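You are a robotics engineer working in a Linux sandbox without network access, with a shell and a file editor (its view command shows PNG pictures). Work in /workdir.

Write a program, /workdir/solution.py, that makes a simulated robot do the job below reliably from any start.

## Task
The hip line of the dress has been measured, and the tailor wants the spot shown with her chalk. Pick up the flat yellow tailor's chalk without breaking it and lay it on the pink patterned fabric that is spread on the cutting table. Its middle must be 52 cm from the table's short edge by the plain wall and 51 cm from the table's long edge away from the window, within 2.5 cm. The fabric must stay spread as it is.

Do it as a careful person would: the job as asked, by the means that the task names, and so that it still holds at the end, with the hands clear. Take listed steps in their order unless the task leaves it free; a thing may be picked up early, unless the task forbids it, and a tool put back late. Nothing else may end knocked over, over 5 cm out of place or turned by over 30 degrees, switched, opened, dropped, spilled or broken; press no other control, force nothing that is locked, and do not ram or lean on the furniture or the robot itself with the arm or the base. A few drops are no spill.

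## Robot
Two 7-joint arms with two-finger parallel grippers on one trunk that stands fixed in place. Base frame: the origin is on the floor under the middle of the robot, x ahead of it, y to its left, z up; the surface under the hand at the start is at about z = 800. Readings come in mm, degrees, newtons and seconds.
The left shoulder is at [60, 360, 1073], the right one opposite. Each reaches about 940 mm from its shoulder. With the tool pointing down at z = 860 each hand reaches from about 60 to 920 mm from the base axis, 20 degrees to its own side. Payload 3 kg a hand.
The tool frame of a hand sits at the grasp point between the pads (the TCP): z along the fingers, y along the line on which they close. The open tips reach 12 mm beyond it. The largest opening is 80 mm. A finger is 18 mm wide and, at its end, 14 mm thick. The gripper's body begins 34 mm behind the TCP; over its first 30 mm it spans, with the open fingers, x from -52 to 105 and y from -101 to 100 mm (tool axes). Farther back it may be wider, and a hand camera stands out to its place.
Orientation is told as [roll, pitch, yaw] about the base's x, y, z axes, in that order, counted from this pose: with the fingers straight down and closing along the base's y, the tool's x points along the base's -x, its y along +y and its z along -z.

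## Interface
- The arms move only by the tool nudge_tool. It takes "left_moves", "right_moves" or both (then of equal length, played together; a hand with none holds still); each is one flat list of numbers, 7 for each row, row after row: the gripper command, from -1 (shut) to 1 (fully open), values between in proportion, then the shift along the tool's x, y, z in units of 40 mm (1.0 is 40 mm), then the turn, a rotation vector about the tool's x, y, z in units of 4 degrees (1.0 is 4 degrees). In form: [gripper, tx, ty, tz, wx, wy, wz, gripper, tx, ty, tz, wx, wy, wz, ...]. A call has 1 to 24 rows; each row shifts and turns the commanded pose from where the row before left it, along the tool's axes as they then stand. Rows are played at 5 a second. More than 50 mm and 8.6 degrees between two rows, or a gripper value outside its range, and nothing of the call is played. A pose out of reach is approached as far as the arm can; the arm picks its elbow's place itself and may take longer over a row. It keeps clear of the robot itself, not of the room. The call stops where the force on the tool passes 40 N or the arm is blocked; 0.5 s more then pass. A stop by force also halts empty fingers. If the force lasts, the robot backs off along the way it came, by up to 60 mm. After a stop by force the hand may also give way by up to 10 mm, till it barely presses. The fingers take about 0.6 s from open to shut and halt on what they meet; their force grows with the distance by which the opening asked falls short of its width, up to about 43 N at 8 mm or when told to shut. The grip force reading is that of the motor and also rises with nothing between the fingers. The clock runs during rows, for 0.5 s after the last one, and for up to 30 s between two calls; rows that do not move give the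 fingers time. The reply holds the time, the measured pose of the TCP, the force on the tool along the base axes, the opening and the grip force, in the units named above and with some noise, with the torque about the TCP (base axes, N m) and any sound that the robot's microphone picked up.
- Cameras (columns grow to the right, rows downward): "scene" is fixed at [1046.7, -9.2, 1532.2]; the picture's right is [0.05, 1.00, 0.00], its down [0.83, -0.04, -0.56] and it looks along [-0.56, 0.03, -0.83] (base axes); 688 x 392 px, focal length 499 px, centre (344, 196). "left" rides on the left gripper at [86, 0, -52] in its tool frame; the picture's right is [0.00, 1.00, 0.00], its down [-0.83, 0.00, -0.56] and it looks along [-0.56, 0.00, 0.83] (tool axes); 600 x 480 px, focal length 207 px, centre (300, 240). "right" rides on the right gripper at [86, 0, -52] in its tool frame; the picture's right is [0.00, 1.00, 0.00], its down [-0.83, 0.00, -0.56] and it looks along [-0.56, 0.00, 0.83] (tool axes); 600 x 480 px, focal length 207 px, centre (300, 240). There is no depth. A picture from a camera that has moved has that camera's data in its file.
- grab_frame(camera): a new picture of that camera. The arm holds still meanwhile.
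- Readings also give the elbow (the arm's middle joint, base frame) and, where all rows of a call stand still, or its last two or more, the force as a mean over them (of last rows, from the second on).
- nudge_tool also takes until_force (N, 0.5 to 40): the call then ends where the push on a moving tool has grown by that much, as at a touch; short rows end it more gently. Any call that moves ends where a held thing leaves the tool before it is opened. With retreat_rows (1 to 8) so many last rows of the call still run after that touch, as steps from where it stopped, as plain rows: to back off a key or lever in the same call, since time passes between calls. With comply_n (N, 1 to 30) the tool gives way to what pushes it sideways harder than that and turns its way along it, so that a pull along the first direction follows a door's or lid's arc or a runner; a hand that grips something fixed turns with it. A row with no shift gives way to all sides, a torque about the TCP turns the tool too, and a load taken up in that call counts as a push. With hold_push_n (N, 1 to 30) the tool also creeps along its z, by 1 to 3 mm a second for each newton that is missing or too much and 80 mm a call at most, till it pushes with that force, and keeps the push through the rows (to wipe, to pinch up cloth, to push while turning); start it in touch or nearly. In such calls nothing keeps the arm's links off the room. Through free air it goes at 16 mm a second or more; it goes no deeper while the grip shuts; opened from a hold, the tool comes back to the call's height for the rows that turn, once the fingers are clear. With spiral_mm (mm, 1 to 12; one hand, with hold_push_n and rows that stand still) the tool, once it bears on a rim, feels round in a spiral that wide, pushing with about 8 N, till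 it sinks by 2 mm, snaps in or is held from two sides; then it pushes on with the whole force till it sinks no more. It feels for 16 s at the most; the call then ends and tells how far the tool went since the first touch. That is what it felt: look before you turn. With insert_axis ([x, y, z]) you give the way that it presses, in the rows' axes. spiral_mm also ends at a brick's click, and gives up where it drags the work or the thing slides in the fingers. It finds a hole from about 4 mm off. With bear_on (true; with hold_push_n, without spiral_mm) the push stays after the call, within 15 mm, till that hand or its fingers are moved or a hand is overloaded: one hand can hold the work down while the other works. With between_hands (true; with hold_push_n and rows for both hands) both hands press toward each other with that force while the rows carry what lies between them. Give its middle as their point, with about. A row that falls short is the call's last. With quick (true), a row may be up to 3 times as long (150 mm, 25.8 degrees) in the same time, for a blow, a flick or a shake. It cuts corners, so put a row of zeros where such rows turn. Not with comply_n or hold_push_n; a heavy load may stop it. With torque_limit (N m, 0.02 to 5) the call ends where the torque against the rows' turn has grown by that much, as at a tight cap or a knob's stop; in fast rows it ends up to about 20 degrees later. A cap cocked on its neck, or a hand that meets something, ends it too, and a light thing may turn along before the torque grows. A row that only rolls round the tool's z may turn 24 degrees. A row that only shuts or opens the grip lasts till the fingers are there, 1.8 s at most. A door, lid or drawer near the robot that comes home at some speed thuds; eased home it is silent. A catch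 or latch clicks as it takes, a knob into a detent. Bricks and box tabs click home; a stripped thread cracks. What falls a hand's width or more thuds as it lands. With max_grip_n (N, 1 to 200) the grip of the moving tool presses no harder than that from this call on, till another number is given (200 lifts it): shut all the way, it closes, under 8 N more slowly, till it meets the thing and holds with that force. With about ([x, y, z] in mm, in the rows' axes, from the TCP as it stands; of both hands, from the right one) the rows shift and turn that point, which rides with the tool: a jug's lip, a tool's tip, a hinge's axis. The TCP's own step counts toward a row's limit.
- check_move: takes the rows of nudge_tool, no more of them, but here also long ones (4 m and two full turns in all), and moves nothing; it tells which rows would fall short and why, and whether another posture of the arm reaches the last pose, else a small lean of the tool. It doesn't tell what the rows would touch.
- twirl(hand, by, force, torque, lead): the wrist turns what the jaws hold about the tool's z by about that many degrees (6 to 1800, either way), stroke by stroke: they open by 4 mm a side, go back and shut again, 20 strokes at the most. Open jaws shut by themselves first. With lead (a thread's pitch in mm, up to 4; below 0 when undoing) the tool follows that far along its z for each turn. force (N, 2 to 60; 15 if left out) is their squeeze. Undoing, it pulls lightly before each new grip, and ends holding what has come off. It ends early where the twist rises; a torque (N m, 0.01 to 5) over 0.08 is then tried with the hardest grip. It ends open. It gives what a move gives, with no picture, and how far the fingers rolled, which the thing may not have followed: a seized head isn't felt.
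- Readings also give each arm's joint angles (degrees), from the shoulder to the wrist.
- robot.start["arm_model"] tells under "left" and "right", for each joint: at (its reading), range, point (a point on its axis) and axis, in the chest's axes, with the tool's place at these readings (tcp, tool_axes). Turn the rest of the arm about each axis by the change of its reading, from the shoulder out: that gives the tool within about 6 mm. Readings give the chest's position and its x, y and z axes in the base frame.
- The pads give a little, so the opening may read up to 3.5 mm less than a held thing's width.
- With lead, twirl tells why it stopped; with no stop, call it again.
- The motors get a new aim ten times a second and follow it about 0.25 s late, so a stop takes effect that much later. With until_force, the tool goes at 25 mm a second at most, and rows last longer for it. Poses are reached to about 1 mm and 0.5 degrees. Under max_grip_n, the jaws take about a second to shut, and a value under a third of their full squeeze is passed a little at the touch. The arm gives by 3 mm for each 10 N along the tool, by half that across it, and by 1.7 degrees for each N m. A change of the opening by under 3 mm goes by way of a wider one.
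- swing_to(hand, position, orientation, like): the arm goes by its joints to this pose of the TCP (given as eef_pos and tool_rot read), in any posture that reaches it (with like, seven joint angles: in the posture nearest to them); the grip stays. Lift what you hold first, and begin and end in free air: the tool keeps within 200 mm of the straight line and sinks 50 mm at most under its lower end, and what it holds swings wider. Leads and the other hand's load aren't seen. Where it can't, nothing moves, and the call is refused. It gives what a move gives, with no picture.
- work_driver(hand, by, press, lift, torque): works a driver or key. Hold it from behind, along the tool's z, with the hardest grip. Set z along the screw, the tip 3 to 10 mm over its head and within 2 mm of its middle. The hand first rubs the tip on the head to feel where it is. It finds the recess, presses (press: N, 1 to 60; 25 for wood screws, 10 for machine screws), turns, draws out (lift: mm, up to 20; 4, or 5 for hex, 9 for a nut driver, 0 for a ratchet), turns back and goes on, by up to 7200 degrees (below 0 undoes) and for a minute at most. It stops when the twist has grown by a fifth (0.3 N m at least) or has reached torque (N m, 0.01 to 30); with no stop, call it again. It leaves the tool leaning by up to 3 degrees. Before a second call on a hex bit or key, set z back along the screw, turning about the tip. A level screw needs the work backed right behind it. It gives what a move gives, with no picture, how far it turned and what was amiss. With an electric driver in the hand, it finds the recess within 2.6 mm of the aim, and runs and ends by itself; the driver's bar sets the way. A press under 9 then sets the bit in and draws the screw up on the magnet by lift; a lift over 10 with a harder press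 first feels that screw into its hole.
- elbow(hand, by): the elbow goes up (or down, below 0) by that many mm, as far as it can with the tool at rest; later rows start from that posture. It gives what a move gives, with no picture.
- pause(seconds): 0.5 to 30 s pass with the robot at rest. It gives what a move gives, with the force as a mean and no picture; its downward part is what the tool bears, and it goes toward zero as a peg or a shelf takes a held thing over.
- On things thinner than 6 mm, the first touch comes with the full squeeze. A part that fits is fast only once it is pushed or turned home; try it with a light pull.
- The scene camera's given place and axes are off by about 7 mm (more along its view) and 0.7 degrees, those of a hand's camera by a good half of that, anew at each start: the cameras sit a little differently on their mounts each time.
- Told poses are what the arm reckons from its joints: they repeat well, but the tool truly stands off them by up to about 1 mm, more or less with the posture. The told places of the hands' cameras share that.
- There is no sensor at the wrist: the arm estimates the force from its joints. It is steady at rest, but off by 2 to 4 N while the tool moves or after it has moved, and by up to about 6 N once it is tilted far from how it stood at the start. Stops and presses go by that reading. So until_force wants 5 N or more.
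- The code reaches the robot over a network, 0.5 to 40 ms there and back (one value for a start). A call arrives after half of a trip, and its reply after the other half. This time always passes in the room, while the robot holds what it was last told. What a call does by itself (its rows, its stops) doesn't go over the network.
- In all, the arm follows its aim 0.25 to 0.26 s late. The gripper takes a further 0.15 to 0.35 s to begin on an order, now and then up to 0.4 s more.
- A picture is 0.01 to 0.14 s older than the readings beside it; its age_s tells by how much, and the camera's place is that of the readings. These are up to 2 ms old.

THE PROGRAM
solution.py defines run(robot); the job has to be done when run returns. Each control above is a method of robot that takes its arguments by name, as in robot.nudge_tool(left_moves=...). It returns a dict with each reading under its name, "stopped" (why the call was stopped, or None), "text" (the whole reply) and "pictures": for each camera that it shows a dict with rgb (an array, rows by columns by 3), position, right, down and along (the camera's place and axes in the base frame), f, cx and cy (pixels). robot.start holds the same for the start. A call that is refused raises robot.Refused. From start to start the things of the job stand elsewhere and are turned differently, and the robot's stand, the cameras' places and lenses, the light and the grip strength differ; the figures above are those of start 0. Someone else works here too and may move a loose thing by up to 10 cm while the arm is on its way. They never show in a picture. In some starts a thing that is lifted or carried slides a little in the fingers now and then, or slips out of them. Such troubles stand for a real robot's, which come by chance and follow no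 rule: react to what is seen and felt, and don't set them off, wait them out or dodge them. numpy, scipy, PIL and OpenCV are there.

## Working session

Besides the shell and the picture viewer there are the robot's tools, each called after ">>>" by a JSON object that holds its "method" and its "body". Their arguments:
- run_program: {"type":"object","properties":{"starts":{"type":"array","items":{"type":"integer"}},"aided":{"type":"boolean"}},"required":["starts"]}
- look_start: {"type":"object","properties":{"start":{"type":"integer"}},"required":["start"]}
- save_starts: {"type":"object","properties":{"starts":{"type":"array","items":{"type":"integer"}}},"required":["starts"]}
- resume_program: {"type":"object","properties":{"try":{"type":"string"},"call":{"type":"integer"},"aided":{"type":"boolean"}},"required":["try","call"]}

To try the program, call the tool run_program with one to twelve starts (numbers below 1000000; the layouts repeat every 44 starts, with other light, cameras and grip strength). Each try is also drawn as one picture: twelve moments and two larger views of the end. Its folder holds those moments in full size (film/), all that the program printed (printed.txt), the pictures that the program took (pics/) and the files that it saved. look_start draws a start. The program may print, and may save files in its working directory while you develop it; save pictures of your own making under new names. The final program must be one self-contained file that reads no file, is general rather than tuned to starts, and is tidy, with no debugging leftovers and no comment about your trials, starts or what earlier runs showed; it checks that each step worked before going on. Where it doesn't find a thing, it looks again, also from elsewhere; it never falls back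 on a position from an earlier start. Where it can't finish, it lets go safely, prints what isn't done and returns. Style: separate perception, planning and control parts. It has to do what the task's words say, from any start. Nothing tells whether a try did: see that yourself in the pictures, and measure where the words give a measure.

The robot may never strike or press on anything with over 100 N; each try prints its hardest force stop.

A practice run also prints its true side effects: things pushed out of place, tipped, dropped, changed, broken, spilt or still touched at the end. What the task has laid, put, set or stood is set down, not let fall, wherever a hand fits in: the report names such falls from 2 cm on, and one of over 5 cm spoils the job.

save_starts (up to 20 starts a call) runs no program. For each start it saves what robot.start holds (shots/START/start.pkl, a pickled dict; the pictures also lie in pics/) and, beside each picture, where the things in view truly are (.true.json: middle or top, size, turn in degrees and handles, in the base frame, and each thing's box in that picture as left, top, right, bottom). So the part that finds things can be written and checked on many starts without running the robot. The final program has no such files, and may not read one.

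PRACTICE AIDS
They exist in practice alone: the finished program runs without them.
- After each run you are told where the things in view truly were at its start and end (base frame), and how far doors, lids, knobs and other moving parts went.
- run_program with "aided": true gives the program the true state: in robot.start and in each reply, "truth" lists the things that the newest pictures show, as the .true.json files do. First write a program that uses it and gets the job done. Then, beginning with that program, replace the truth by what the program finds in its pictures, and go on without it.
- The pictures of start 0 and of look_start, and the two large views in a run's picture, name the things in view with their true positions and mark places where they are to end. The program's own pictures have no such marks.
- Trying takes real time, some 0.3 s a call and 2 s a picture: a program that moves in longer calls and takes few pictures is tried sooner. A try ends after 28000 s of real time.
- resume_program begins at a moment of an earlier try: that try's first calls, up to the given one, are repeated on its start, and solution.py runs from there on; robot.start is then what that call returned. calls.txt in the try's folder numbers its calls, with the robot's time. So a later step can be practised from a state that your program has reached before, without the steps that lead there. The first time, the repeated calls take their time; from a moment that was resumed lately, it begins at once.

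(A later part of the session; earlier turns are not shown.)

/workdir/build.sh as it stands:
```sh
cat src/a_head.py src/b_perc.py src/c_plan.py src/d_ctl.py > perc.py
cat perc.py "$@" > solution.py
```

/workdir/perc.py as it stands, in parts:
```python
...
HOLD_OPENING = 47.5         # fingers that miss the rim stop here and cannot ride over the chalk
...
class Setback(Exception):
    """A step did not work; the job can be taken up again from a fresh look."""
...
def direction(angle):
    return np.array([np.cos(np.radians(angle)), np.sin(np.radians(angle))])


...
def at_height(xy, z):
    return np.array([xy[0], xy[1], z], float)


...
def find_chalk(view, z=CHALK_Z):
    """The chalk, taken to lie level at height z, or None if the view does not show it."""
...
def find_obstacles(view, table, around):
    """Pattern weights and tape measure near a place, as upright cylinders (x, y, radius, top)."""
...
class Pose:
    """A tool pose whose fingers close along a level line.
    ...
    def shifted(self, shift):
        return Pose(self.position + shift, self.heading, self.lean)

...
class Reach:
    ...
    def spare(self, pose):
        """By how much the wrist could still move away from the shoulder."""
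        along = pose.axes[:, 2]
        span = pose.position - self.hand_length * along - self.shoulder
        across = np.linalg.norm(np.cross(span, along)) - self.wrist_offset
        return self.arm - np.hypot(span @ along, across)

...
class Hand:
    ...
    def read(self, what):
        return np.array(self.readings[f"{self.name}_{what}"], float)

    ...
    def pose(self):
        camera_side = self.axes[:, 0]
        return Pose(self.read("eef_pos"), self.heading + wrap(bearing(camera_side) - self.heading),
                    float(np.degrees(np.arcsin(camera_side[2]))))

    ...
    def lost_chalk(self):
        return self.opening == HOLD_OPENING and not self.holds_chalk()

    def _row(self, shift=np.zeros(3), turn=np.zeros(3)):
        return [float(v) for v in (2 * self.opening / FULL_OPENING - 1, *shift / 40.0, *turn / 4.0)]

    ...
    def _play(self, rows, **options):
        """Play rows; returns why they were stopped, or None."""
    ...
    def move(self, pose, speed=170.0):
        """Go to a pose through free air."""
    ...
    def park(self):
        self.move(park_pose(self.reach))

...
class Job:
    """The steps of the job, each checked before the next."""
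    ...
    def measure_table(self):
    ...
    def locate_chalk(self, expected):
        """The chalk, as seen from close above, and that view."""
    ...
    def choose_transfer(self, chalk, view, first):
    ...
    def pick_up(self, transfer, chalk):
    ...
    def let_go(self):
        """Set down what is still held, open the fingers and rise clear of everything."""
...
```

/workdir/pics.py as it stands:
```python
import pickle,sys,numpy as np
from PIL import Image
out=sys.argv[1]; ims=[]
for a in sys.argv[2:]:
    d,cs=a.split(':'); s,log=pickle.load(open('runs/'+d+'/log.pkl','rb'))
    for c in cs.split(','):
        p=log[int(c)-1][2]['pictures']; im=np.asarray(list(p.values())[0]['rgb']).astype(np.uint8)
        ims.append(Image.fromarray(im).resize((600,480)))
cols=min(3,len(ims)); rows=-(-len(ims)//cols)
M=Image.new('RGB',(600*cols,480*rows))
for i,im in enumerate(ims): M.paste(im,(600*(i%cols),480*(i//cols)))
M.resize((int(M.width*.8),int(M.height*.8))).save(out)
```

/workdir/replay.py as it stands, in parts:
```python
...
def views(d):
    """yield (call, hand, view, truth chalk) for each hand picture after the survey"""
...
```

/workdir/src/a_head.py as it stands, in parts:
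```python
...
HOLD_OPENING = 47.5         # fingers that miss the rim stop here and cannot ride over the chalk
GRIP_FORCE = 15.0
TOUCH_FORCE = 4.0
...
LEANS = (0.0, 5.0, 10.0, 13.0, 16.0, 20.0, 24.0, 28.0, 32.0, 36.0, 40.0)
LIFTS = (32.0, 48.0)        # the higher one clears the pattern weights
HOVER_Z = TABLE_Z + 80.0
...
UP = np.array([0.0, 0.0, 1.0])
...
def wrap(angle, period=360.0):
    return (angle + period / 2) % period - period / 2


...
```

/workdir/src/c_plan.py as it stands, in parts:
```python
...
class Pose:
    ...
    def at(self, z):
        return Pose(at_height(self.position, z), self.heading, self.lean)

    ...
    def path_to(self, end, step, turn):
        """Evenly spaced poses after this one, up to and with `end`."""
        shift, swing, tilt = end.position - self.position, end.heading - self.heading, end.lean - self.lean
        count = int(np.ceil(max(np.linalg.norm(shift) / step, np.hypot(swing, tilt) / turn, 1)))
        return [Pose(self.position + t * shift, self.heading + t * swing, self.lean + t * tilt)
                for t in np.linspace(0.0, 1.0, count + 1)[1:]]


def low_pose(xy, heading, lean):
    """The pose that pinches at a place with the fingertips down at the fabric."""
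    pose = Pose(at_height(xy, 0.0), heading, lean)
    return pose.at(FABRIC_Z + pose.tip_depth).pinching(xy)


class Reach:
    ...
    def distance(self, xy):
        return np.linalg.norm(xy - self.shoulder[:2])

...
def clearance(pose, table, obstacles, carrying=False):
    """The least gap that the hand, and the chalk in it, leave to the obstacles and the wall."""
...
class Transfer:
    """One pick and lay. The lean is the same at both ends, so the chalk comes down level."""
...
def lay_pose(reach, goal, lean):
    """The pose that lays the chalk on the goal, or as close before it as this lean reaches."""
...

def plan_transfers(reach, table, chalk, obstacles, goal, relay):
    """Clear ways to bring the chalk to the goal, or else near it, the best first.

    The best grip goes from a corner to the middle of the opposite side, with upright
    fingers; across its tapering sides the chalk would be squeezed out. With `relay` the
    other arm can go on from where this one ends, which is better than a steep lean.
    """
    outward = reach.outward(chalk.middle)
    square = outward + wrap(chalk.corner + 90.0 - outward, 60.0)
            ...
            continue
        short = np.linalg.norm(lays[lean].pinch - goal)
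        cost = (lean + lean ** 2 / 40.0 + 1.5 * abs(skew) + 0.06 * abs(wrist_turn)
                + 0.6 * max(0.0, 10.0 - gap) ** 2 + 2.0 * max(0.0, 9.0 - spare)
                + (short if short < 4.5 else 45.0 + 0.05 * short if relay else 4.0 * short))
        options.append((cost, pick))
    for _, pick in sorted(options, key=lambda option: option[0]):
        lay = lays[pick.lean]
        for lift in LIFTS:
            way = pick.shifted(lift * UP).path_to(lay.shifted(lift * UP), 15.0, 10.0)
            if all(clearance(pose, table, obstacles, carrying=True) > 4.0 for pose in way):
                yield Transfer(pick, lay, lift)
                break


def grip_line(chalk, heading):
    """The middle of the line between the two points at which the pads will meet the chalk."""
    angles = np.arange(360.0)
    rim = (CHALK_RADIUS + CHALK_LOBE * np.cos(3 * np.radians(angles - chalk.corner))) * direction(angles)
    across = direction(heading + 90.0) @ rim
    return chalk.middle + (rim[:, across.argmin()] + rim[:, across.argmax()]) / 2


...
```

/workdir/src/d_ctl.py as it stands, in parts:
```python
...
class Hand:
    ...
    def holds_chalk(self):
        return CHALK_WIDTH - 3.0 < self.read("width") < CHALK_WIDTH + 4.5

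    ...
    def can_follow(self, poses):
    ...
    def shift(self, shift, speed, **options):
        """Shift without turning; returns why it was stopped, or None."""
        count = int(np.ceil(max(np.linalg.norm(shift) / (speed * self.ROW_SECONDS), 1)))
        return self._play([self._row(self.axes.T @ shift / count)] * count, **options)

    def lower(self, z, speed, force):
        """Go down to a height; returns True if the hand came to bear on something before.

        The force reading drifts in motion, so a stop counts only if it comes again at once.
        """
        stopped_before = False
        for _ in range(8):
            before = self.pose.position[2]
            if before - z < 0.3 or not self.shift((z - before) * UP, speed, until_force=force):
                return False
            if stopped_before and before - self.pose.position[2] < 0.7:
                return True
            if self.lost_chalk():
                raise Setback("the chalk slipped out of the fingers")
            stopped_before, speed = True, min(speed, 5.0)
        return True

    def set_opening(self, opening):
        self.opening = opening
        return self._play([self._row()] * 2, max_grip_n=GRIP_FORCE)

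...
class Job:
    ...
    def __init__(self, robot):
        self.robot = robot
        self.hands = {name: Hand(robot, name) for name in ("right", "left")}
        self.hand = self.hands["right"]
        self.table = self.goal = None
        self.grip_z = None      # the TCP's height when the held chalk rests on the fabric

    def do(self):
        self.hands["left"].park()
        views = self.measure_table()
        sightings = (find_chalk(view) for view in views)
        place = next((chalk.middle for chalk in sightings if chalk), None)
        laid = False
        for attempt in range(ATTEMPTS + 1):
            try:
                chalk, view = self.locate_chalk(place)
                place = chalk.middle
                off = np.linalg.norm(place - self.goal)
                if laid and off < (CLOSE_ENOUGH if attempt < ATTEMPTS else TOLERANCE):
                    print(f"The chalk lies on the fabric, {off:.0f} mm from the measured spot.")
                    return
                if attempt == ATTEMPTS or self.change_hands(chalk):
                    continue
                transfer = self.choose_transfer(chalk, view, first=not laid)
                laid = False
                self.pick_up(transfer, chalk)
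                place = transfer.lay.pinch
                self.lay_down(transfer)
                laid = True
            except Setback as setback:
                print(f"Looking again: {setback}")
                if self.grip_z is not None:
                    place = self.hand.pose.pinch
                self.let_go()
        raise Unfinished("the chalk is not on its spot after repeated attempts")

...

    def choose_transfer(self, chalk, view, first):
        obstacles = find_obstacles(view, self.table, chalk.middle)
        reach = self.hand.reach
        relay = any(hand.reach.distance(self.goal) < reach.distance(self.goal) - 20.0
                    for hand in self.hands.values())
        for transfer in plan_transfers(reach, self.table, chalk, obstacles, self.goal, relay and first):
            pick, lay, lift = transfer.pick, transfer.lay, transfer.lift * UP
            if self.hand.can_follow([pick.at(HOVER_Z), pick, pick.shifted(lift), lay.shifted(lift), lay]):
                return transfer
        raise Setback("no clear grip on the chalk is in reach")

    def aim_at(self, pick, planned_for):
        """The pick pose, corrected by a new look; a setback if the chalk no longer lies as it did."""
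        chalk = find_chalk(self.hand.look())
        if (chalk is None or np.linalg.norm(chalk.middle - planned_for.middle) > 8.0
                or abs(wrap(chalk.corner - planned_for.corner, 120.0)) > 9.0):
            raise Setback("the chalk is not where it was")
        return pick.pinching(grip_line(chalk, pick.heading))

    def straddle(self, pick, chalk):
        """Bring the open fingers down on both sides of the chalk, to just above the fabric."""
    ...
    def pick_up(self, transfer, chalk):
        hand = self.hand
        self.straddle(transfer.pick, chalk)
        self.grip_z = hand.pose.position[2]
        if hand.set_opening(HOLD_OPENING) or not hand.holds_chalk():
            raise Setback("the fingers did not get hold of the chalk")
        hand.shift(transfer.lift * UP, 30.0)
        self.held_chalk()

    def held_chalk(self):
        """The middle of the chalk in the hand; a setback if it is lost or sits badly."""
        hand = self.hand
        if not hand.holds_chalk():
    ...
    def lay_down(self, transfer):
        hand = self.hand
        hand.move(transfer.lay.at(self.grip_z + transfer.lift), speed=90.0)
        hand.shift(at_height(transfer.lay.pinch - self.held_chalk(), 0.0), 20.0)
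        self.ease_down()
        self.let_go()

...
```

>>> {"method": "run_program", "body": {"starts": [3,7,18,0], "aided": true}}

```text
start 3: the program ran to its end; ended at 104 s after 56 calls; force stops 0; side effects: none; picture: runs/013_start3/film.png
truly, at the start (base frame, mm): yellow tailor chalk middle [680.0, -253.0, 805.0], turned -153.0 degrees; cutting table top [835.0, 218.0, 800.0], turned -90.0 degrees; green tape measure middle [556.0, -260.0, 802.0], its own corners [[517.0, -197.0, 800.0], [571.0, -169.0, 800.0], [553.0, -173.0, 800.0], [499.0, -204.0, 800.0]], 97% lying open; pattern weight middle [680.0, -330.0, 821.0], turned -90.0 degrees; pattern weight middle [700.0, -415.0, 820.0], turned -90.0 degrees; pattern weight middle [810.0, -400.0, 820.0], turned -90.0 degrees; pink wax print fabric middle [909.0, 90.0, 801.0], its own corners [[1187.0, -466.0, 800.0], [1187.0, 647.0, 800.0], [1185.0, 647.0, 801.0], [1185.0, -466.0, 801.0]], 50% lying open
truly, at the end (base frame, mm): yellow tailor chalk middle [723.0, -81.0, 805.0], turned -101.0 degrees; cutting table top [835.0, 218.0, 800.0], turned -90.0 degrees; green tape measure middle [556.0, -260.0, 802.0], its own corners [[517.0, -197.0, 800.0], [571.0, -169.0, 800.0], [553.0, -173.0, 800.0], [499.0, -204.0, 800.0]], 97% lying open; pattern weight middle [680.0, -330.0, 821.0], turned -90.0 degrees; pink wax print fabric middle [909.0, 90.0, 801.0], its own corners [[1187.0, -466.0, 800.0], [1187.0, 647.0, 800.0], [1185.0, 647.0, 801.0], [1185.0, -466.0, 801.0]], 50% lying open; pattern weight middle [810.0, -400.0, 820.0], turned -90.0 degrees; pattern weight middle [700.0, -415.0, 820.0], turned -90.0 degrees; curved ruler middle [777.0, 776.0, 801.0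], turned -97.0 degrees
The spot is at x = 740, y = 49 mm.
base [z813.5>813.5 Fz-1 g9 w52.1 ok 26]
DBG min elbow y -356.2

start 7: the program ran to its end; ended at 178 s after 128 calls; force stops 0; side effects: none; picture: runs/013_start7/film.png
truly, at the start (base frame, mm): yellow tailor chalk middle [643.0, 32.0, 805.0], turned 65.0 degrees; cutting table top [835.0, 218.0, 800.0], turned -90.0 degrees; green tape measure middle [556.0, -260.0, 802.0], its own corners [[517.0, -197.0, 800.0], [571.0, -169.0, 800.0], [553.0, -173.0, 800.0], [499.0, -204.0, 800.0]], 97% lying open; pattern weight middle [680.0, -330.0, 821.0], turned -90.0 degrees; pattern weight middle [700.0, -415.0, 820.0], turned -90.0 degrees; pattern weight middle [810.0, -400.0, 820.0], turned -90.0 degrees; pink wax print fabric middle [909.0, 90.0, 801.0], its own corners [[1187.0, -466.0, 800.0], [1187.0, 647.0, 800.0], [1185.0, 647.0, 801.0], [1185.0, -466.0, 801.0]], 50% lying open
truly, at the end (base frame, mm): yellow tailor chalk middle [726.0, -78.0, 805.0], turned 21.0 degrees; cutting table top [835.0, 218.0, 800.0], turned -90.0 degrees; green tape measure middle [556.0, -260.0, 802.0], its own corners [[517.0, -197.0, 800.0], [571.0, -169.0, 800.0], [553.0, -173.0, 800.0], [499.0, -204.0, 800.0]], 97% lying open; pattern weight middle [680.0, -330.0, 821.0], turned -90.0 degrees; pink wax print fabric middle [909.0, 90.0, 801.0], its own corners [[1187.0, -466.0, 800.0], [1187.0, 647.0, 800.0], [1185.0, 647.0, 801.0], [1185.0, -466.0, 801.0]], 50% lying open; curved ruler middle [777.0, 776.0, 801.0], turned -97.0 degrees
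The spot is at x = 741, y = 48 mm.
base [z813.9>814.1 Fz1 g9 w52.1 LOST 8] [z814.0>814.1 Fz1 g10 w52.1 LOST 3] [z814.0>814.0 Fz1 g10 w52.1 LOST 7] [z813.9>814.4 Fz-0 g9 w52.1 LOST 4] [z814.1>814.2 Fz1 g10 w52.1 ok 4]
DBG min elbow y -357.0

start 18: the program ran to its end; ended at 223 s after 164 calls; force stops 0; side effects: none; picture: runs/013_start18/film.png
truly, at the start (base frame, mm): yellow tailor chalk middle [760.0, -294.0, 805.0], turned -91.0 degrees; cutting table top [885.0, 168.0, 800.0], turned -90.0 degrees; green tape measure middle [606.0, -310.0, 802.0], its own corners [[567.0, -247.0, 800.0], [621.0, -218.0, 800.0], [603.0, -223.0, 800.0], [549.0, -253.0, 800.0]], 97% lying open; pattern weight middle [730.0, -380.0, 821.0], turned -90.0 degrees; pattern weight middle [750.0, -465.0, 820.0], turned -90.0 degrees
truly, at the end (base frame, mm): yellow tailor chalk middle [768.0, -135.0, 805.0], turned -44.0 degrees; cutting table top [885.0, 168.0, 800.0], turned -90.0 degrees; green tape measure middle [606.0, -310.0, 802.0], its own corners [[567.0, -247.0, 800.0], [621.0, -218.0, 800.0], [603.0, -223.0, 800.0], [549.0, -253.0, 800.0]], 97% lying open; pattern weight middle [730.0, -380.0, 821.0], turned -90.0 degrees; pink wax print fabric middle [959.0, 40.0, 801.0], its own corners [[1237.0, -516.0, 800.0], [1237.0, 597.0, 800.0], [1235.0, 597.0, 801.0], [1235.0, -516.0, 801.0]], 50% lying open; pattern weight middle [860.0, -450.0, 820.0], turned -90.0 degrees; pattern weight middle [750.0, -465.0, 820.0], turned -90.0 degrees; curved ruler middle [827.0, 726.0, 801.0], turned -97.0 degrees
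The spot is at x = 788, y = -2 mm.
base [z814.7>814.8 Fz0 g11 w52.0 LOST 2] [z814.8>814.9 Fz-0 g11 w52.0 LOST 6] [z814.6>814.8 Fz-0 g11 w52.0 LOST 3] [z814.8>814.9 Fz-1 g7 w52.4 LOST 4] [z814.7>814.9 Fz1 g7 w52.4 LOST 3] [z814.5>814.7 Fz-1 g6 w52.4 LOST 4] [z814.5>814.6 Fz-1 g6 w52.4 ok 4]
DBG min elbow y -354.9

start 0: the program crashed; ended at 12 s after 9 calls; force stops 0; side effects: none; picture: runs/013_start0/film.png
truly, at the start (base frame, mm): yellow tailor chalk middle [794.0, -45.0, 806.0], turned 137.0 degrees; cutting table top [785.0, 218.0, 800.0], turned -90.0 degrees; pattern weight middle [630.0, -330.0, 821.0], turned -90.0 degrees; green tape measure middle [506.0, -260.0, 802.0], its own corners [[467.0, -197.0, 800.0], [521.0, -168.0, 800.0], [503.0, -173.0, 800.0], [449.0, -203.0, 800.0]], 97% lying open; pattern weight middle [650.0, -415.0, 820.0], turned -90.0 degrees; pattern weight middle [760.0, -400.0, 820.0], turned -90.0 degrees; pink wax print fabric middle [859.0, 90.0, 801.0], its own corners [[1137.0, -466.0, 800.0], [1137.0, 647.0, 800.0], [1135.0, 647.0, 801.0], [1135.0, -466.0, 801.0]], 50% lying open
truly, at the end (base frame, mm): yellow tailor chalk middle [794.0, -45.0, 806.0], turned 137.0 degrees; cutting table top [785.0, 218.0, 800.0], turned -90.0 degrees; green tape measure middle [506.0, -260.0, 802.0], its own corners [[467.0, -197.0, 800.0], [521.0, -168.0, 800.0], [503.0, -173.0, 800.0], [449.0, -203.0, 800.0]], 97% lying open; pattern weight middle [630.0, -330.0, 821.0], turned -90.0 degrees; pattern weight middle [650.0, -415.0, 820.0], turned -90.0 degrees; pattern weight middle [760.0, -400.0, 820.0], turned -90.0 degrees; curved ruler middle [727.0, 776.0, 801.0], turned -97.0 degrees
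The spot is at x = 693, y = 49 mm.
DBG min elbow y -353.0 
Traceback (most recent call last):
  File "solution.py", line 914, in run
    try: EXTRA(W())
         ~~~~~^^^^^
  File "solution.py", line 924, in EXTRA
    place=next(c.middle for c in (find_chalk(v) for v in views) if c)
StopIteration
```

```bash
cd /workdir && cat > x_carry.py <<'E'

CONFIGS=[('alongY',(0,130,0)),('alongX',(-130,0,0)),('turn',(0,0,-40)),('still',(0,0,0))]
def EXTRA(robot):
    global GRIP_FORCE,HOLD_OPENING
    GRIP_FORCE=10
    job=Job(robot); job.hands['left'].park(); views=job.measure_table()
    place=None
    h=job.hand
    for name,(dx,dy,turn) in CONFIGS:
      legs=0; out=[]
      while legs<18:
        chalk,view=job.locate_chalk(place); tr=job.choose_transfer(chalk,view,False); l0=legs
        try:
            job.pick_up(tr,chalk); out.append('[z%.1f g%.0f'%(job.grip_z,h.read('grip_force')))
            A=h.pose; d=dx*direction(A.heading)+dy*direction(A.heading+90); mid=job.goal+(-30,-100)
            d=min((d,-d),key=lambda v:np.linalg.norm(A.position[:2]+v-mid)+1000*(h.reach.spare(A.shifted(at_height(v,0)))<5))
            B=Pose(A.position+at_height(d,0),A.heading+turn,A.lean)
            while legs<18:
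                legs+=1
                if name=='still':
                    if h._play([h._row()]*9): raise Setback('')
                else: h.move(B if (legs-l0)%2 else A,90)
            out.append('ok %d]'%(legs-l0))
        except Setback as e: out.append('%s %d]'%('LOST' if h.lost_chalk() else str(e),legs-l0)); legs+=legs==l0
        place=h.pose.pinch; job.let_go()
      print(name,' '.join(out))
E
sh build.sh src/z_debug.py x_carry.py; python3 -c "import solution"
```

```text
(no output)
```

>>> {"method": "run_program", "body": {"starts": [1,18,3], "aided": true}}

```text
start 1: the program ran to its end; ended at 1424 s after 860 calls; force stops 0; side effects: yellow tailor chalk was let fall 3 cm into its place; picture: runs/014_start1/film.png
truly, at the start (base frame, mm): yellow tailor chalk middle [733.0, -159.0, 805.0], turned -107.0 degrees; cutting table top [835.0, 218.0, 800.0], turned -90.0 degrees; green tape measure middle [556.0, -260.0, 802.0], its own corners [[517.0, -197.0, 800.0], [571.0, -169.0, 800.0], [553.0, -173.0, 800.0], [499.0, -204.0, 800.0]], 97% lying open; pattern weight middle [680.0, -330.0, 821.0], turned -90.0 degrees; pattern weight middle [700.0, -415.0, 820.0], turned -90.0 degrees; pattern weight middle [810.0, -400.0, 820.0], turned -90.0 degrees
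truly, at the end (base frame, mm): yellow tailor chalk middle [610.0, -132.0, 807.0], turned -107.0 degrees; cutting table top [835.0, 218.0, 800.0], turned -90.0 degrees; green tape measure middle [556.0, -261.0, 802.0], its own corners [[517.0, -197.0, 800.0], [571.0, -169.0, 800.0], [553.0, -173.0, 800.0], [499.0, -204.0, 800.0]], 97% lying open; pattern weight middle [680.0, -330.0, 821.0], turned -90.0 degrees; pattern weight middle [700.0, -415.0, 820.0], turned -90.0 degrees; pattern weight middle [810.0, -400.0, 820.0], turned -90.0 degrees; pink wax print fabric middle [909.0, 90.0, 801.0], its own corners [[1187.0, -466.0, 800.0], [1187.0, 647.0, 800.0], [1185.0, 647.0, 801.0], [1185.0, -466.0, 801.0]], 50% lying open; curved ruler middle [777.0, 776.0, 801.0], turned -97.0 degrees
The spot is at x = 738, y = 50 mm.
alongY [z814.4 g10 ok 18]
alongX [z814.0 g9 LOST 3] the chalk is not where it was 0] the chalk is not where it was 0] the chalk is not where it was 0] the chalk is not where it was 0] the chalk is not where it was 0] the chalk is not where it was 0] the chalk is not where it was 0] the chalk is not where it was 0] the chalk is not where it was 0] the chalk is not where it was 0] the chalk is not where it was 0] the chalk is not where it was 0] the chalk is not where it was 0] the chalk is not where it was 0] the chalk is not where it was 0]
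turn the chalk is not where it was 0] the chalk is not where it was 0] the chalk is not where it was 0] the chalk is not where it was 0] the chalk is not where it was 0] the chalk is not where it was 0] the chalk is not where it was 0] the chalk is not where it was 0] the chalk is not where it was 0] the chalk is not where it was 0] the chalk is not where it was 0] the chalk is not where it was 0] the chalk is not where it was 0] the chalk is not where it was 0] the chalk is not where it was 0] the chalk is not where it was 0] the chalk is not where it was 0] the chalk is not where it was 0]
still the chalk is not where it was 0] the chalk is not where it was 0] the chalk is not where it was 0] the chalk is not where it was 0] the chalk is not where it was 0] the chalk is not where it was 0] the chalk is not where it was 0] the chalk is not where it was 0] the chalk is not where it was 0] the chalk is not where it was 0] the chalk is not where it was 0] the chalk is not where it was 0] the chalk is not where it was 0] the chalk is not where it was 0] the chalk is not where it was 0] the chalk is not where it was 0] the chalk is not where it was 0] the chalk is not where it was 0]
DBG min elbow y -352.9

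start 18: the program ran to its end; ended at 566 s after 393 calls; force stops 0; side effects: none; picture: runs/014_start18/film.png
truly, at the start (base frame, mm): yellow tailor chalk middle [760.0, -294.0, 805.0], turned -91.0 degrees; cutting table top [885.0, 168.0, 800.0], turned -90.0 degrees; green tape measure middle [606.0, -310.0, 802.0], its own corners [[567.0, -247.0, 800.0], [621.0, -218.0, 800.0], [603.0, -223.0, 800.0], [549.0, -253.0, 800.0]], 97% lying open; pattern weight middle [730.0, -380.0, 821.0], turned -90.0 degrees; pattern weight middle [750.0, -465.0, 820.0], turned -90.0 degrees
truly, at the end (base frame, mm): yellow tailor chalk middle [688.0, 7.0, 805.0], turned -149.0 degrees; cutting table top [885.0, 168.0, 800.0], turned -90.0 degrees; pink wax print fabric middle [959.0, 40.0, 801.0], its own corners [[1237.0, -516.0, 800.0], [1237.0, 597.0, 800.0], [1235.0, 597.0, 801.0], [1235.0, -516.0, 801.0]], 50% lying open; green tape measure middle [606.0, -310.0, 802.0], its own corners [[567.0, -247.0, 800.0], [621.0, -218.0, 800.0], [603.0, -223.0, 800.0], [549.0, -253.0, 800.0]], 97% lying open; pattern weight middle [730.0, -380.0, 821.0], turned -90.0 degrees; curved ruler middle [827.0, 726.0, 801.0], turned -97.0 degrees
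The spot is at x = 788, y = -2 mm.
alongY [z814.6 g11 LOST 2] [z814.6 g11 LOST 1] LOST 0] [z814.6 g11 LOST 1] [z814.7 g8 LOST 6] [z815.7 g11 ok 7]
alongX [z814.5 g11 LOST 2] [z813.9 g11 LOST 3] [z814.7 g8 LOST 1] [z813.9 g8 LOST 6] [z814.5 g6 ok 6]
turn [z814.5 g10 LOST 6] [z814.3 g11 LOST 6] [z814.4 g11 LOST 2] [z814.6 g7 ok 4]
still [z815.4 g11 ok 18]
DBG min elbow y -354.9

start 3: the program ran to its end; ended at 298 s after 167 calls; force stops 0; side effects: none; picture: runs/014_start3/film.png
truly, at the start (base frame, mm): yellow tailor chalk middle [680.0, -253.0, 805.0], turned -153.0 degrees; cutting table top [835.0, 218.0, 800.0], turned -90.0 degrees; green tape measure middle [556.0, -260.0, 802.0], its own corners [[517.0, -197.0, 800.0], [571.0, -169.0, 800.0], [553.0, -173.0, 800.0], [499.0, -204.0, 800.0]], 97% lying open; pattern weight middle [680.0, -330.0, 821.0], turned -90.0 degrees; pattern weight middle [700.0, -415.0, 820.0], turned -90.0 degrees; pattern weight middle [810.0, -400.0, 820.0], turned -90.0 degrees; pink wax print fabric middle [909.0, 90.0, 801.0], its own corners [[1187.0, -466.0, 800.0], [1187.0, 647.0, 800.0], [1185.0, 647.0, 801.0], [1185.0, -466.0, 801.0]], 50% lying open
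truly, at the end (base frame, mm): yellow tailor chalk middle [683.0, -252.0, 805.0], turned -153.0 degrees; cutting table top [835.0, 218.0, 800.0], turned -90.0 degrees; pattern weight middle [680.0, -330.0, 821.0], turned -90.0 degrees; green tape measure middle [556.0, -260.0, 802.0], its own corners [[517.0, -197.0, 800.0], [571.0, -169.0, 800.0], [553.0, -173.0, 800.0], [499.0, -204.0, 800.0]], 97% lying open; pattern weight middle [700.0, -415.0, 820.0], turned -90.0 degrees; pattern weight middle [810.0, -400.0, 820.0], turned -90.0 degrees; pink wax print fabric middle [909.0, 90.0, 801.0], its own corners [[1187.0, -466.0, 800.0], [1187.0, 647.0, 800.0], [1185.0, 647.0, 801.0], [1185.0, -466.0, 801.0]], 50% lying open; curved ruler middle [777.0, 776.0, 801.0], turned -97.0 degrees
The spot is at x = 740, y = 49 mm.
alongY [z813.5 g9 ok 18]
alongX [z813.3 g9 ok 18]
turn [z813.4 g9 ok 18]
still [z813.3 g9 ok 18]
DBG min elbow y -356.2
```

```bash
cd /workdir && n=$(grep -n "left the tool" runs/014_start1/trace.txt | head -1 | cut -d: -f1); sed -n "$n,$((n+22))p" runs/014_start1/trace.txt | cut -c1-160; cat > t4.py <<E
from replay import *
cs=[]
for c,h,v,t in views('runs/014_start1'):
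    if c>$n+22: break
    if c>$n: print(c,find_chalk(v),t['centre'],t['yaw']); cs.append(str(c))
import os; os.system('python3 pics.py v1.png 014_start1:'+','.join(cs[:6]))
E
python3 t4.py
```

```text
70 112.7 r 9  [607.1, -124.2, 847.1] [0.2, -0.1, 165.1] F [-0.2, 0.3, 1.0] w 49.6 0.0 el -265.0 row 9 (right hand): the held thing left the tool; the comma 
71 113.8 r 2  [607.0, -124.1, 847.1] [0.2, -0.1, 165.1] F [0.1, 1.0, 1.4] w 65.5 0.2 el -265.0  
72 115.4 r 5  [606.7, -123.9, 905.4] [0.2, -0.1, 165.1] F [0.0, 0.7, 0.3] w 65.5 0.0 el -278.9  
73 117.5 r 8  [583.4, -134.5, 924.5] [0.0, 25.1, -156.8] F [0.2, 0.7, -1.2] w 65.5 0.1 el -309.9  
74 grab_frame taken ([610.0, -132.0, 807.0], -107.0, 10) 802.0
75 check_move every row is in reach ([610.0, -132.0, 807.0], -107.0, 10) 802.0
76 123.4 r 24  [610.3, -128.7, 879.6] [-0.2, 0.2, 43.2] F [-0.8, 0.7, 2.6] w 65.5 0.2 el -224.2  
77 124.1 r 1  [610.9, -128.3, 880.0] [-0.1, 0.2, 43.2] F [-1.7, 0.7, 2.2] w 65.5 0.2 el -224.1  
78 grab_frame taken ([610.0, -132.0, 807.0], -107.0, 10) 802.0
79 125.1 r 2  [611.6, -121.3, 880.4] [-0.1, 0.2, 43.2] F [-0.3, 0.4, 0.7] w 65.5 0.1 el -222.1  
80 129.2 r 18 7.0 [611.8, -121.4, 829.9] [-0.1, 0.2, 43.2] F [-0.8, 1.6, 1.7] w 65.5 0.1 el -208.0  
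81 grab_frame taken ([610.0, -132.0, 807.0], -107.0, 10) 802.0
82 131.1 r 6  [612.0, -121.7, 904.9] [-0.1, 0.2, 43.2] F [-0.7, 0.0, 0.7] w 65.5 0.1 el -230.0  
83 136.4 r 24  [582.7, -133.9, 925.2] [-0.2, 25.2, -156.6] F [-2.2, 1.0, -1.0] w 65.5 0.0 el -308.9  
84 137.2 r 1  [582.8, -133.8, 925.3] [-0.3, 25.2, -156.8] F [-1.2, 0.5, -1.0] w 65.5 0.2 el -308.9  
85 grab_frame taken ([610.0, -132.0, 807.0], -107.0, 10) 802.0
86 check_move every row is in reach ([610.0, -132.0, 807.0], -107.0, 10) 802.0
87 143.1 r 24  [609.1, -128.5, 879.7] [0.1, 0.0, 43.5] F [1.1, -1.2, 0.1] w 65.5 0.0 el -221.1  
88 143.8 r 1  [609.2, -128.8, 879.8] [0.1, 0.1, 43.7] F [0.3, 0.1, 0.7] w 65.5 0.2 el -221.1  
89 grab_frame taken ([610.0, -132.0, 807.0], -107.0, 10) 802.0
90 145.0 r 3  [613.9, -121.2, 880.0] [0.1, 0.1, 43.6] F [0.3, 2.2, 0.8] w 65.5 0.0 el -218.1  
91 149.1 r 18 7.0 [613.3, -121.8, 828.9] [0.0, 0.1, 43.7] F [1.2, -0.6, 0.9] w 65.5 0.0 el -201.0  
92 grab_frame taken ([610.0, -132.0, 807.0], -107.0, 10) 802.0
74 Chalk(middle=array([ 609.94021002, -128.59746581]), corner=13.142042401200394, size=np.float64(0.9691966405435617), support=1.0) [610.0, -132.0, 807.0] -107.0
78 Chalk(middle=array([ 611.12868701, -125.87827788]), corner=128.26526756352703, size=np.float64(0.9883274628986177), support=1.0) [610.0, -132.0, 807.0] -107.0
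81 Chalk(middle=array([ 612.45598082, -124.91971937]), corner=123.20628948737405, size=np.float64(1.019893077437732), support=0.8055555555555556) [610.0, -132.0, 807.0] -107.0
85 Chalk(middle=array([ 609.8888748, -128.7112487]), corner=133.59183781527483, size=np.float64(0.9676330465763381), support=1.0) [610.0, -132.0, 807.0] -107.0
89 Chalk(middle=array([ 611.5052785, -126.1066802]), corner=6.508994836608427, size=np.float64(0.9898957584865792), support=1.0) [610.0, -132.0, 807.0] -107.0
92 Chalk(middle=array([ 612.53969882, -125.00865159]), corner=3.5027667168113514, size=np.float64(1.0273191957926338), support=0.75) [610.0, -132.0, 807.0] -107.0
```

View /workdir/v1.png

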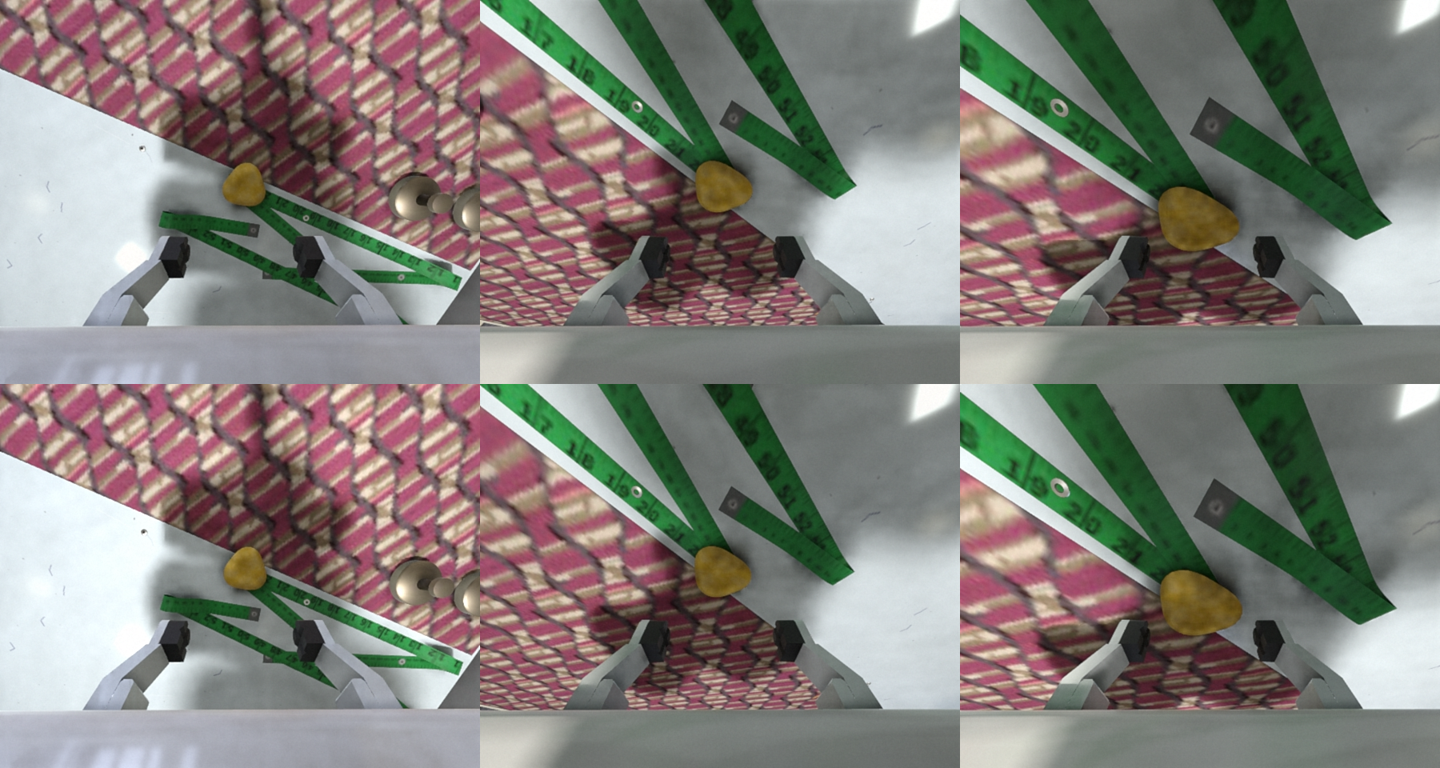

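```bash
cd /workdir && python3 - <<'E'
def sub(f,a,b):
    s=open(f).read(); assert s.count(a)==1,(f,a,s.count(a)); open(f,'w').write(s.replace(a,b))
H='src/a_head.py';P='src/c_plan.py'; C='src/d_ctl.py'
sub(H,'GRIP_FORCE = 15.0','GRIP_FORCE = 10.0')
sub(H,'LIFTS = (32.0, 48.0)        # the higher one clears the pattern weights','''PICK_LIFT = 34.0            # the chalk is first raised this far, to see that it has come free
CARRY_LIFTS = (17.0, 34.0, 48.0)    # being brittle, it is carried as low as the way allows''')
sub(P,'for lift in LIFTS','for lift in CARRY_LIFTS')
s=open(P).read()
a=s.index('def plan_transfers'); b=s.index('def grip_line')
s=s[:a]+'''def possible_picks(reach, table, chalk, obstacles):
    """(cost, pose) of each grip that is in reach and clear of the things around.

    The best grip goes from a corner to the middle of the opposite side, with upright
    fingers; across its tapering sides the chalk would be squeezed out.
    """
    outward = reach.outward(chalk.middle)
    square = outward + wrap(chalk.corner + 90.0 - outward, 60.0)
    for sixths, skew, lean in product(range(6), (0.0, -7.0, 7.0, -14.0, 14.0), LEANS):
        pick = low_pose(chalk.middle, square + reach.side * 60.0 * sixths + skew, lean)
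        wrist_turn = reach.side * (pick.heading - outward)
        spare = reach.spare(pick)
        if not -14.0 < wrist_turn < (80.0 if lean else 285.0) or spare < 3.0:
            continue
        gap = clearance(pick, table, obstacles)
        if gap > 0.5:
            yield (lean + lean ** 2 / 40.0 + 1.5 * abs(skew) + 0.06 * abs(wrist_turn)
                   + 0.6 * max(0.0, 10.0 - gap) ** 2 + 2.0 * max(0.0, 9.0 - spare)), pick


def plan_transfers(reach, table, chalk, obstacles, goal, relay, failed_headings):
    """Clear ways to bring the chalk to the goal, or else near it, the best first.

    With `relay` the other arm can go on from where this one ends, which is better than
    a steep lean. Grips like those that have failed come later.
    """
    lays = {lean: lay_pose(reach, goal, lean) for lean in LEANS}

    def total_cost(option):
        cost, pick = option
        short = np.linalg.norm(lays[pick.lean].pinch - goal)
        cost += short if short < 4.5 else 45.0 + 0.05 * short if relay else 4.0 * short
        return cost + 25.0 * sum(abs(wrap(pick.heading - h)) < 20.0 for h in failed_headings)

    for _, pick in sorted(possible_picks(reach, table, chalk, obstacles), key=total_cost):
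        lay = lays[pick.lean]
        for lift in CARRY_LIFTS:
            way = pick.shifted(lift * UP).path_to(lay.shifted(lift * UP), 15.0, 10.0)
            if all(clearance(pose, table, obstacles, carrying=True) > 6.0 for pose in way):
                yield Transfer(pick, lay, lift)
                break


'''+s[b:]
open(P,'w').write(s)
sub(C,'''            before = self.pose.position[2]
            if before''','''            if self.lost_chalk():
                raise Setback("the chalk slipped out of the fingers")
            before = self.pose.position[2]
            if before''')
sub(C,'''                return True
            if self.lost_chalk():
                raise Setback("the chalk slipped out of the fingers")
''','''                return True
''')
sub(C,'120.0)) > 9.0','120.0)) > 15.0')
sub(C,'''rests on the fabric
''','''rests on the fabric
        self.failed_headings = []
''')
s=open(C).read()
a=s.index('    def choose_transfer'); b=s.index('    def aim_at')
s=s[:a]+'''    def choose_transfer(self, chalk, view, may_relay):
        reach = self.hand.reach
        obstacles = find_obstacles(view, self.table, chalk.middle)
        nearest = min(hand.reach.distance(self.goal) for hand in self.hands.values())
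        relay = may_relay and nearest < reach.distance(self.goal) - 20.0
        for transfer in plan_transfers(reach, self.table, chalk, obstacles, self.goal,
                                       relay, self.failed_headings):
            pick, lay, lift = transfer.pick, transfer.lay, transfer.lift * UP
            way = [pick.at(HOVER_Z), pick, pick.shifted(lift), lay.shifted(lift), lay]
            if self.hand.can_follow(way):
                return transfer
        raise Setback("no clear grip on the chalk is in reach")

'''+s[b:]
open(C,'w').write(s)
sub(C,'first=not laid','may_relay=not laid')
sub(C,'''        self.straddle(transfer.pick, chalk)
        self.grip_z = hand.pose.position[2]
        if hand.set_opening(HOLD_OPENING) or not hand.holds_chalk():
            raise Setback("the fingers did not get hold of the chalk")
        hand.shift(transfer.lift * UP, 30.0)
''','''        try:
            self.straddle(transfer.pick, chalk)
            self.grip_z = hand.pose.position[2]
            if hand.set_opening(HOLD_OPENING) or not hand.holds_chalk():
                raise Setback("the fingers did not get hold of the chalk")
        except Setback:
            self.failed_headings.append(transfer.pick.heading)
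            raise
        hand.shift(max(PICK_LIFT, transfer.lift) * UP, 30.0)
''')
sub(C,'''        hand.move(transfer.lay.at(self.grip_z + transfer.lift), speed=90.0)
''','''        for pose, speed in ((hand.pose, 30.0), (transfer.lay, 70.0)):
            hand.move(pose.at(self.grip_z + transfer.lift), speed)
''')
E
sh build.sh src/z_debug.py; python3 -c "import solution"; awk 'length>100{print FILENAME": "FNR}' src/[abcd]*.py
```

```text
src/c_plan.py: 42
src/c_plan.py: 214
src/d_ctl.py: 22
src/d_ctl.py: 241
```

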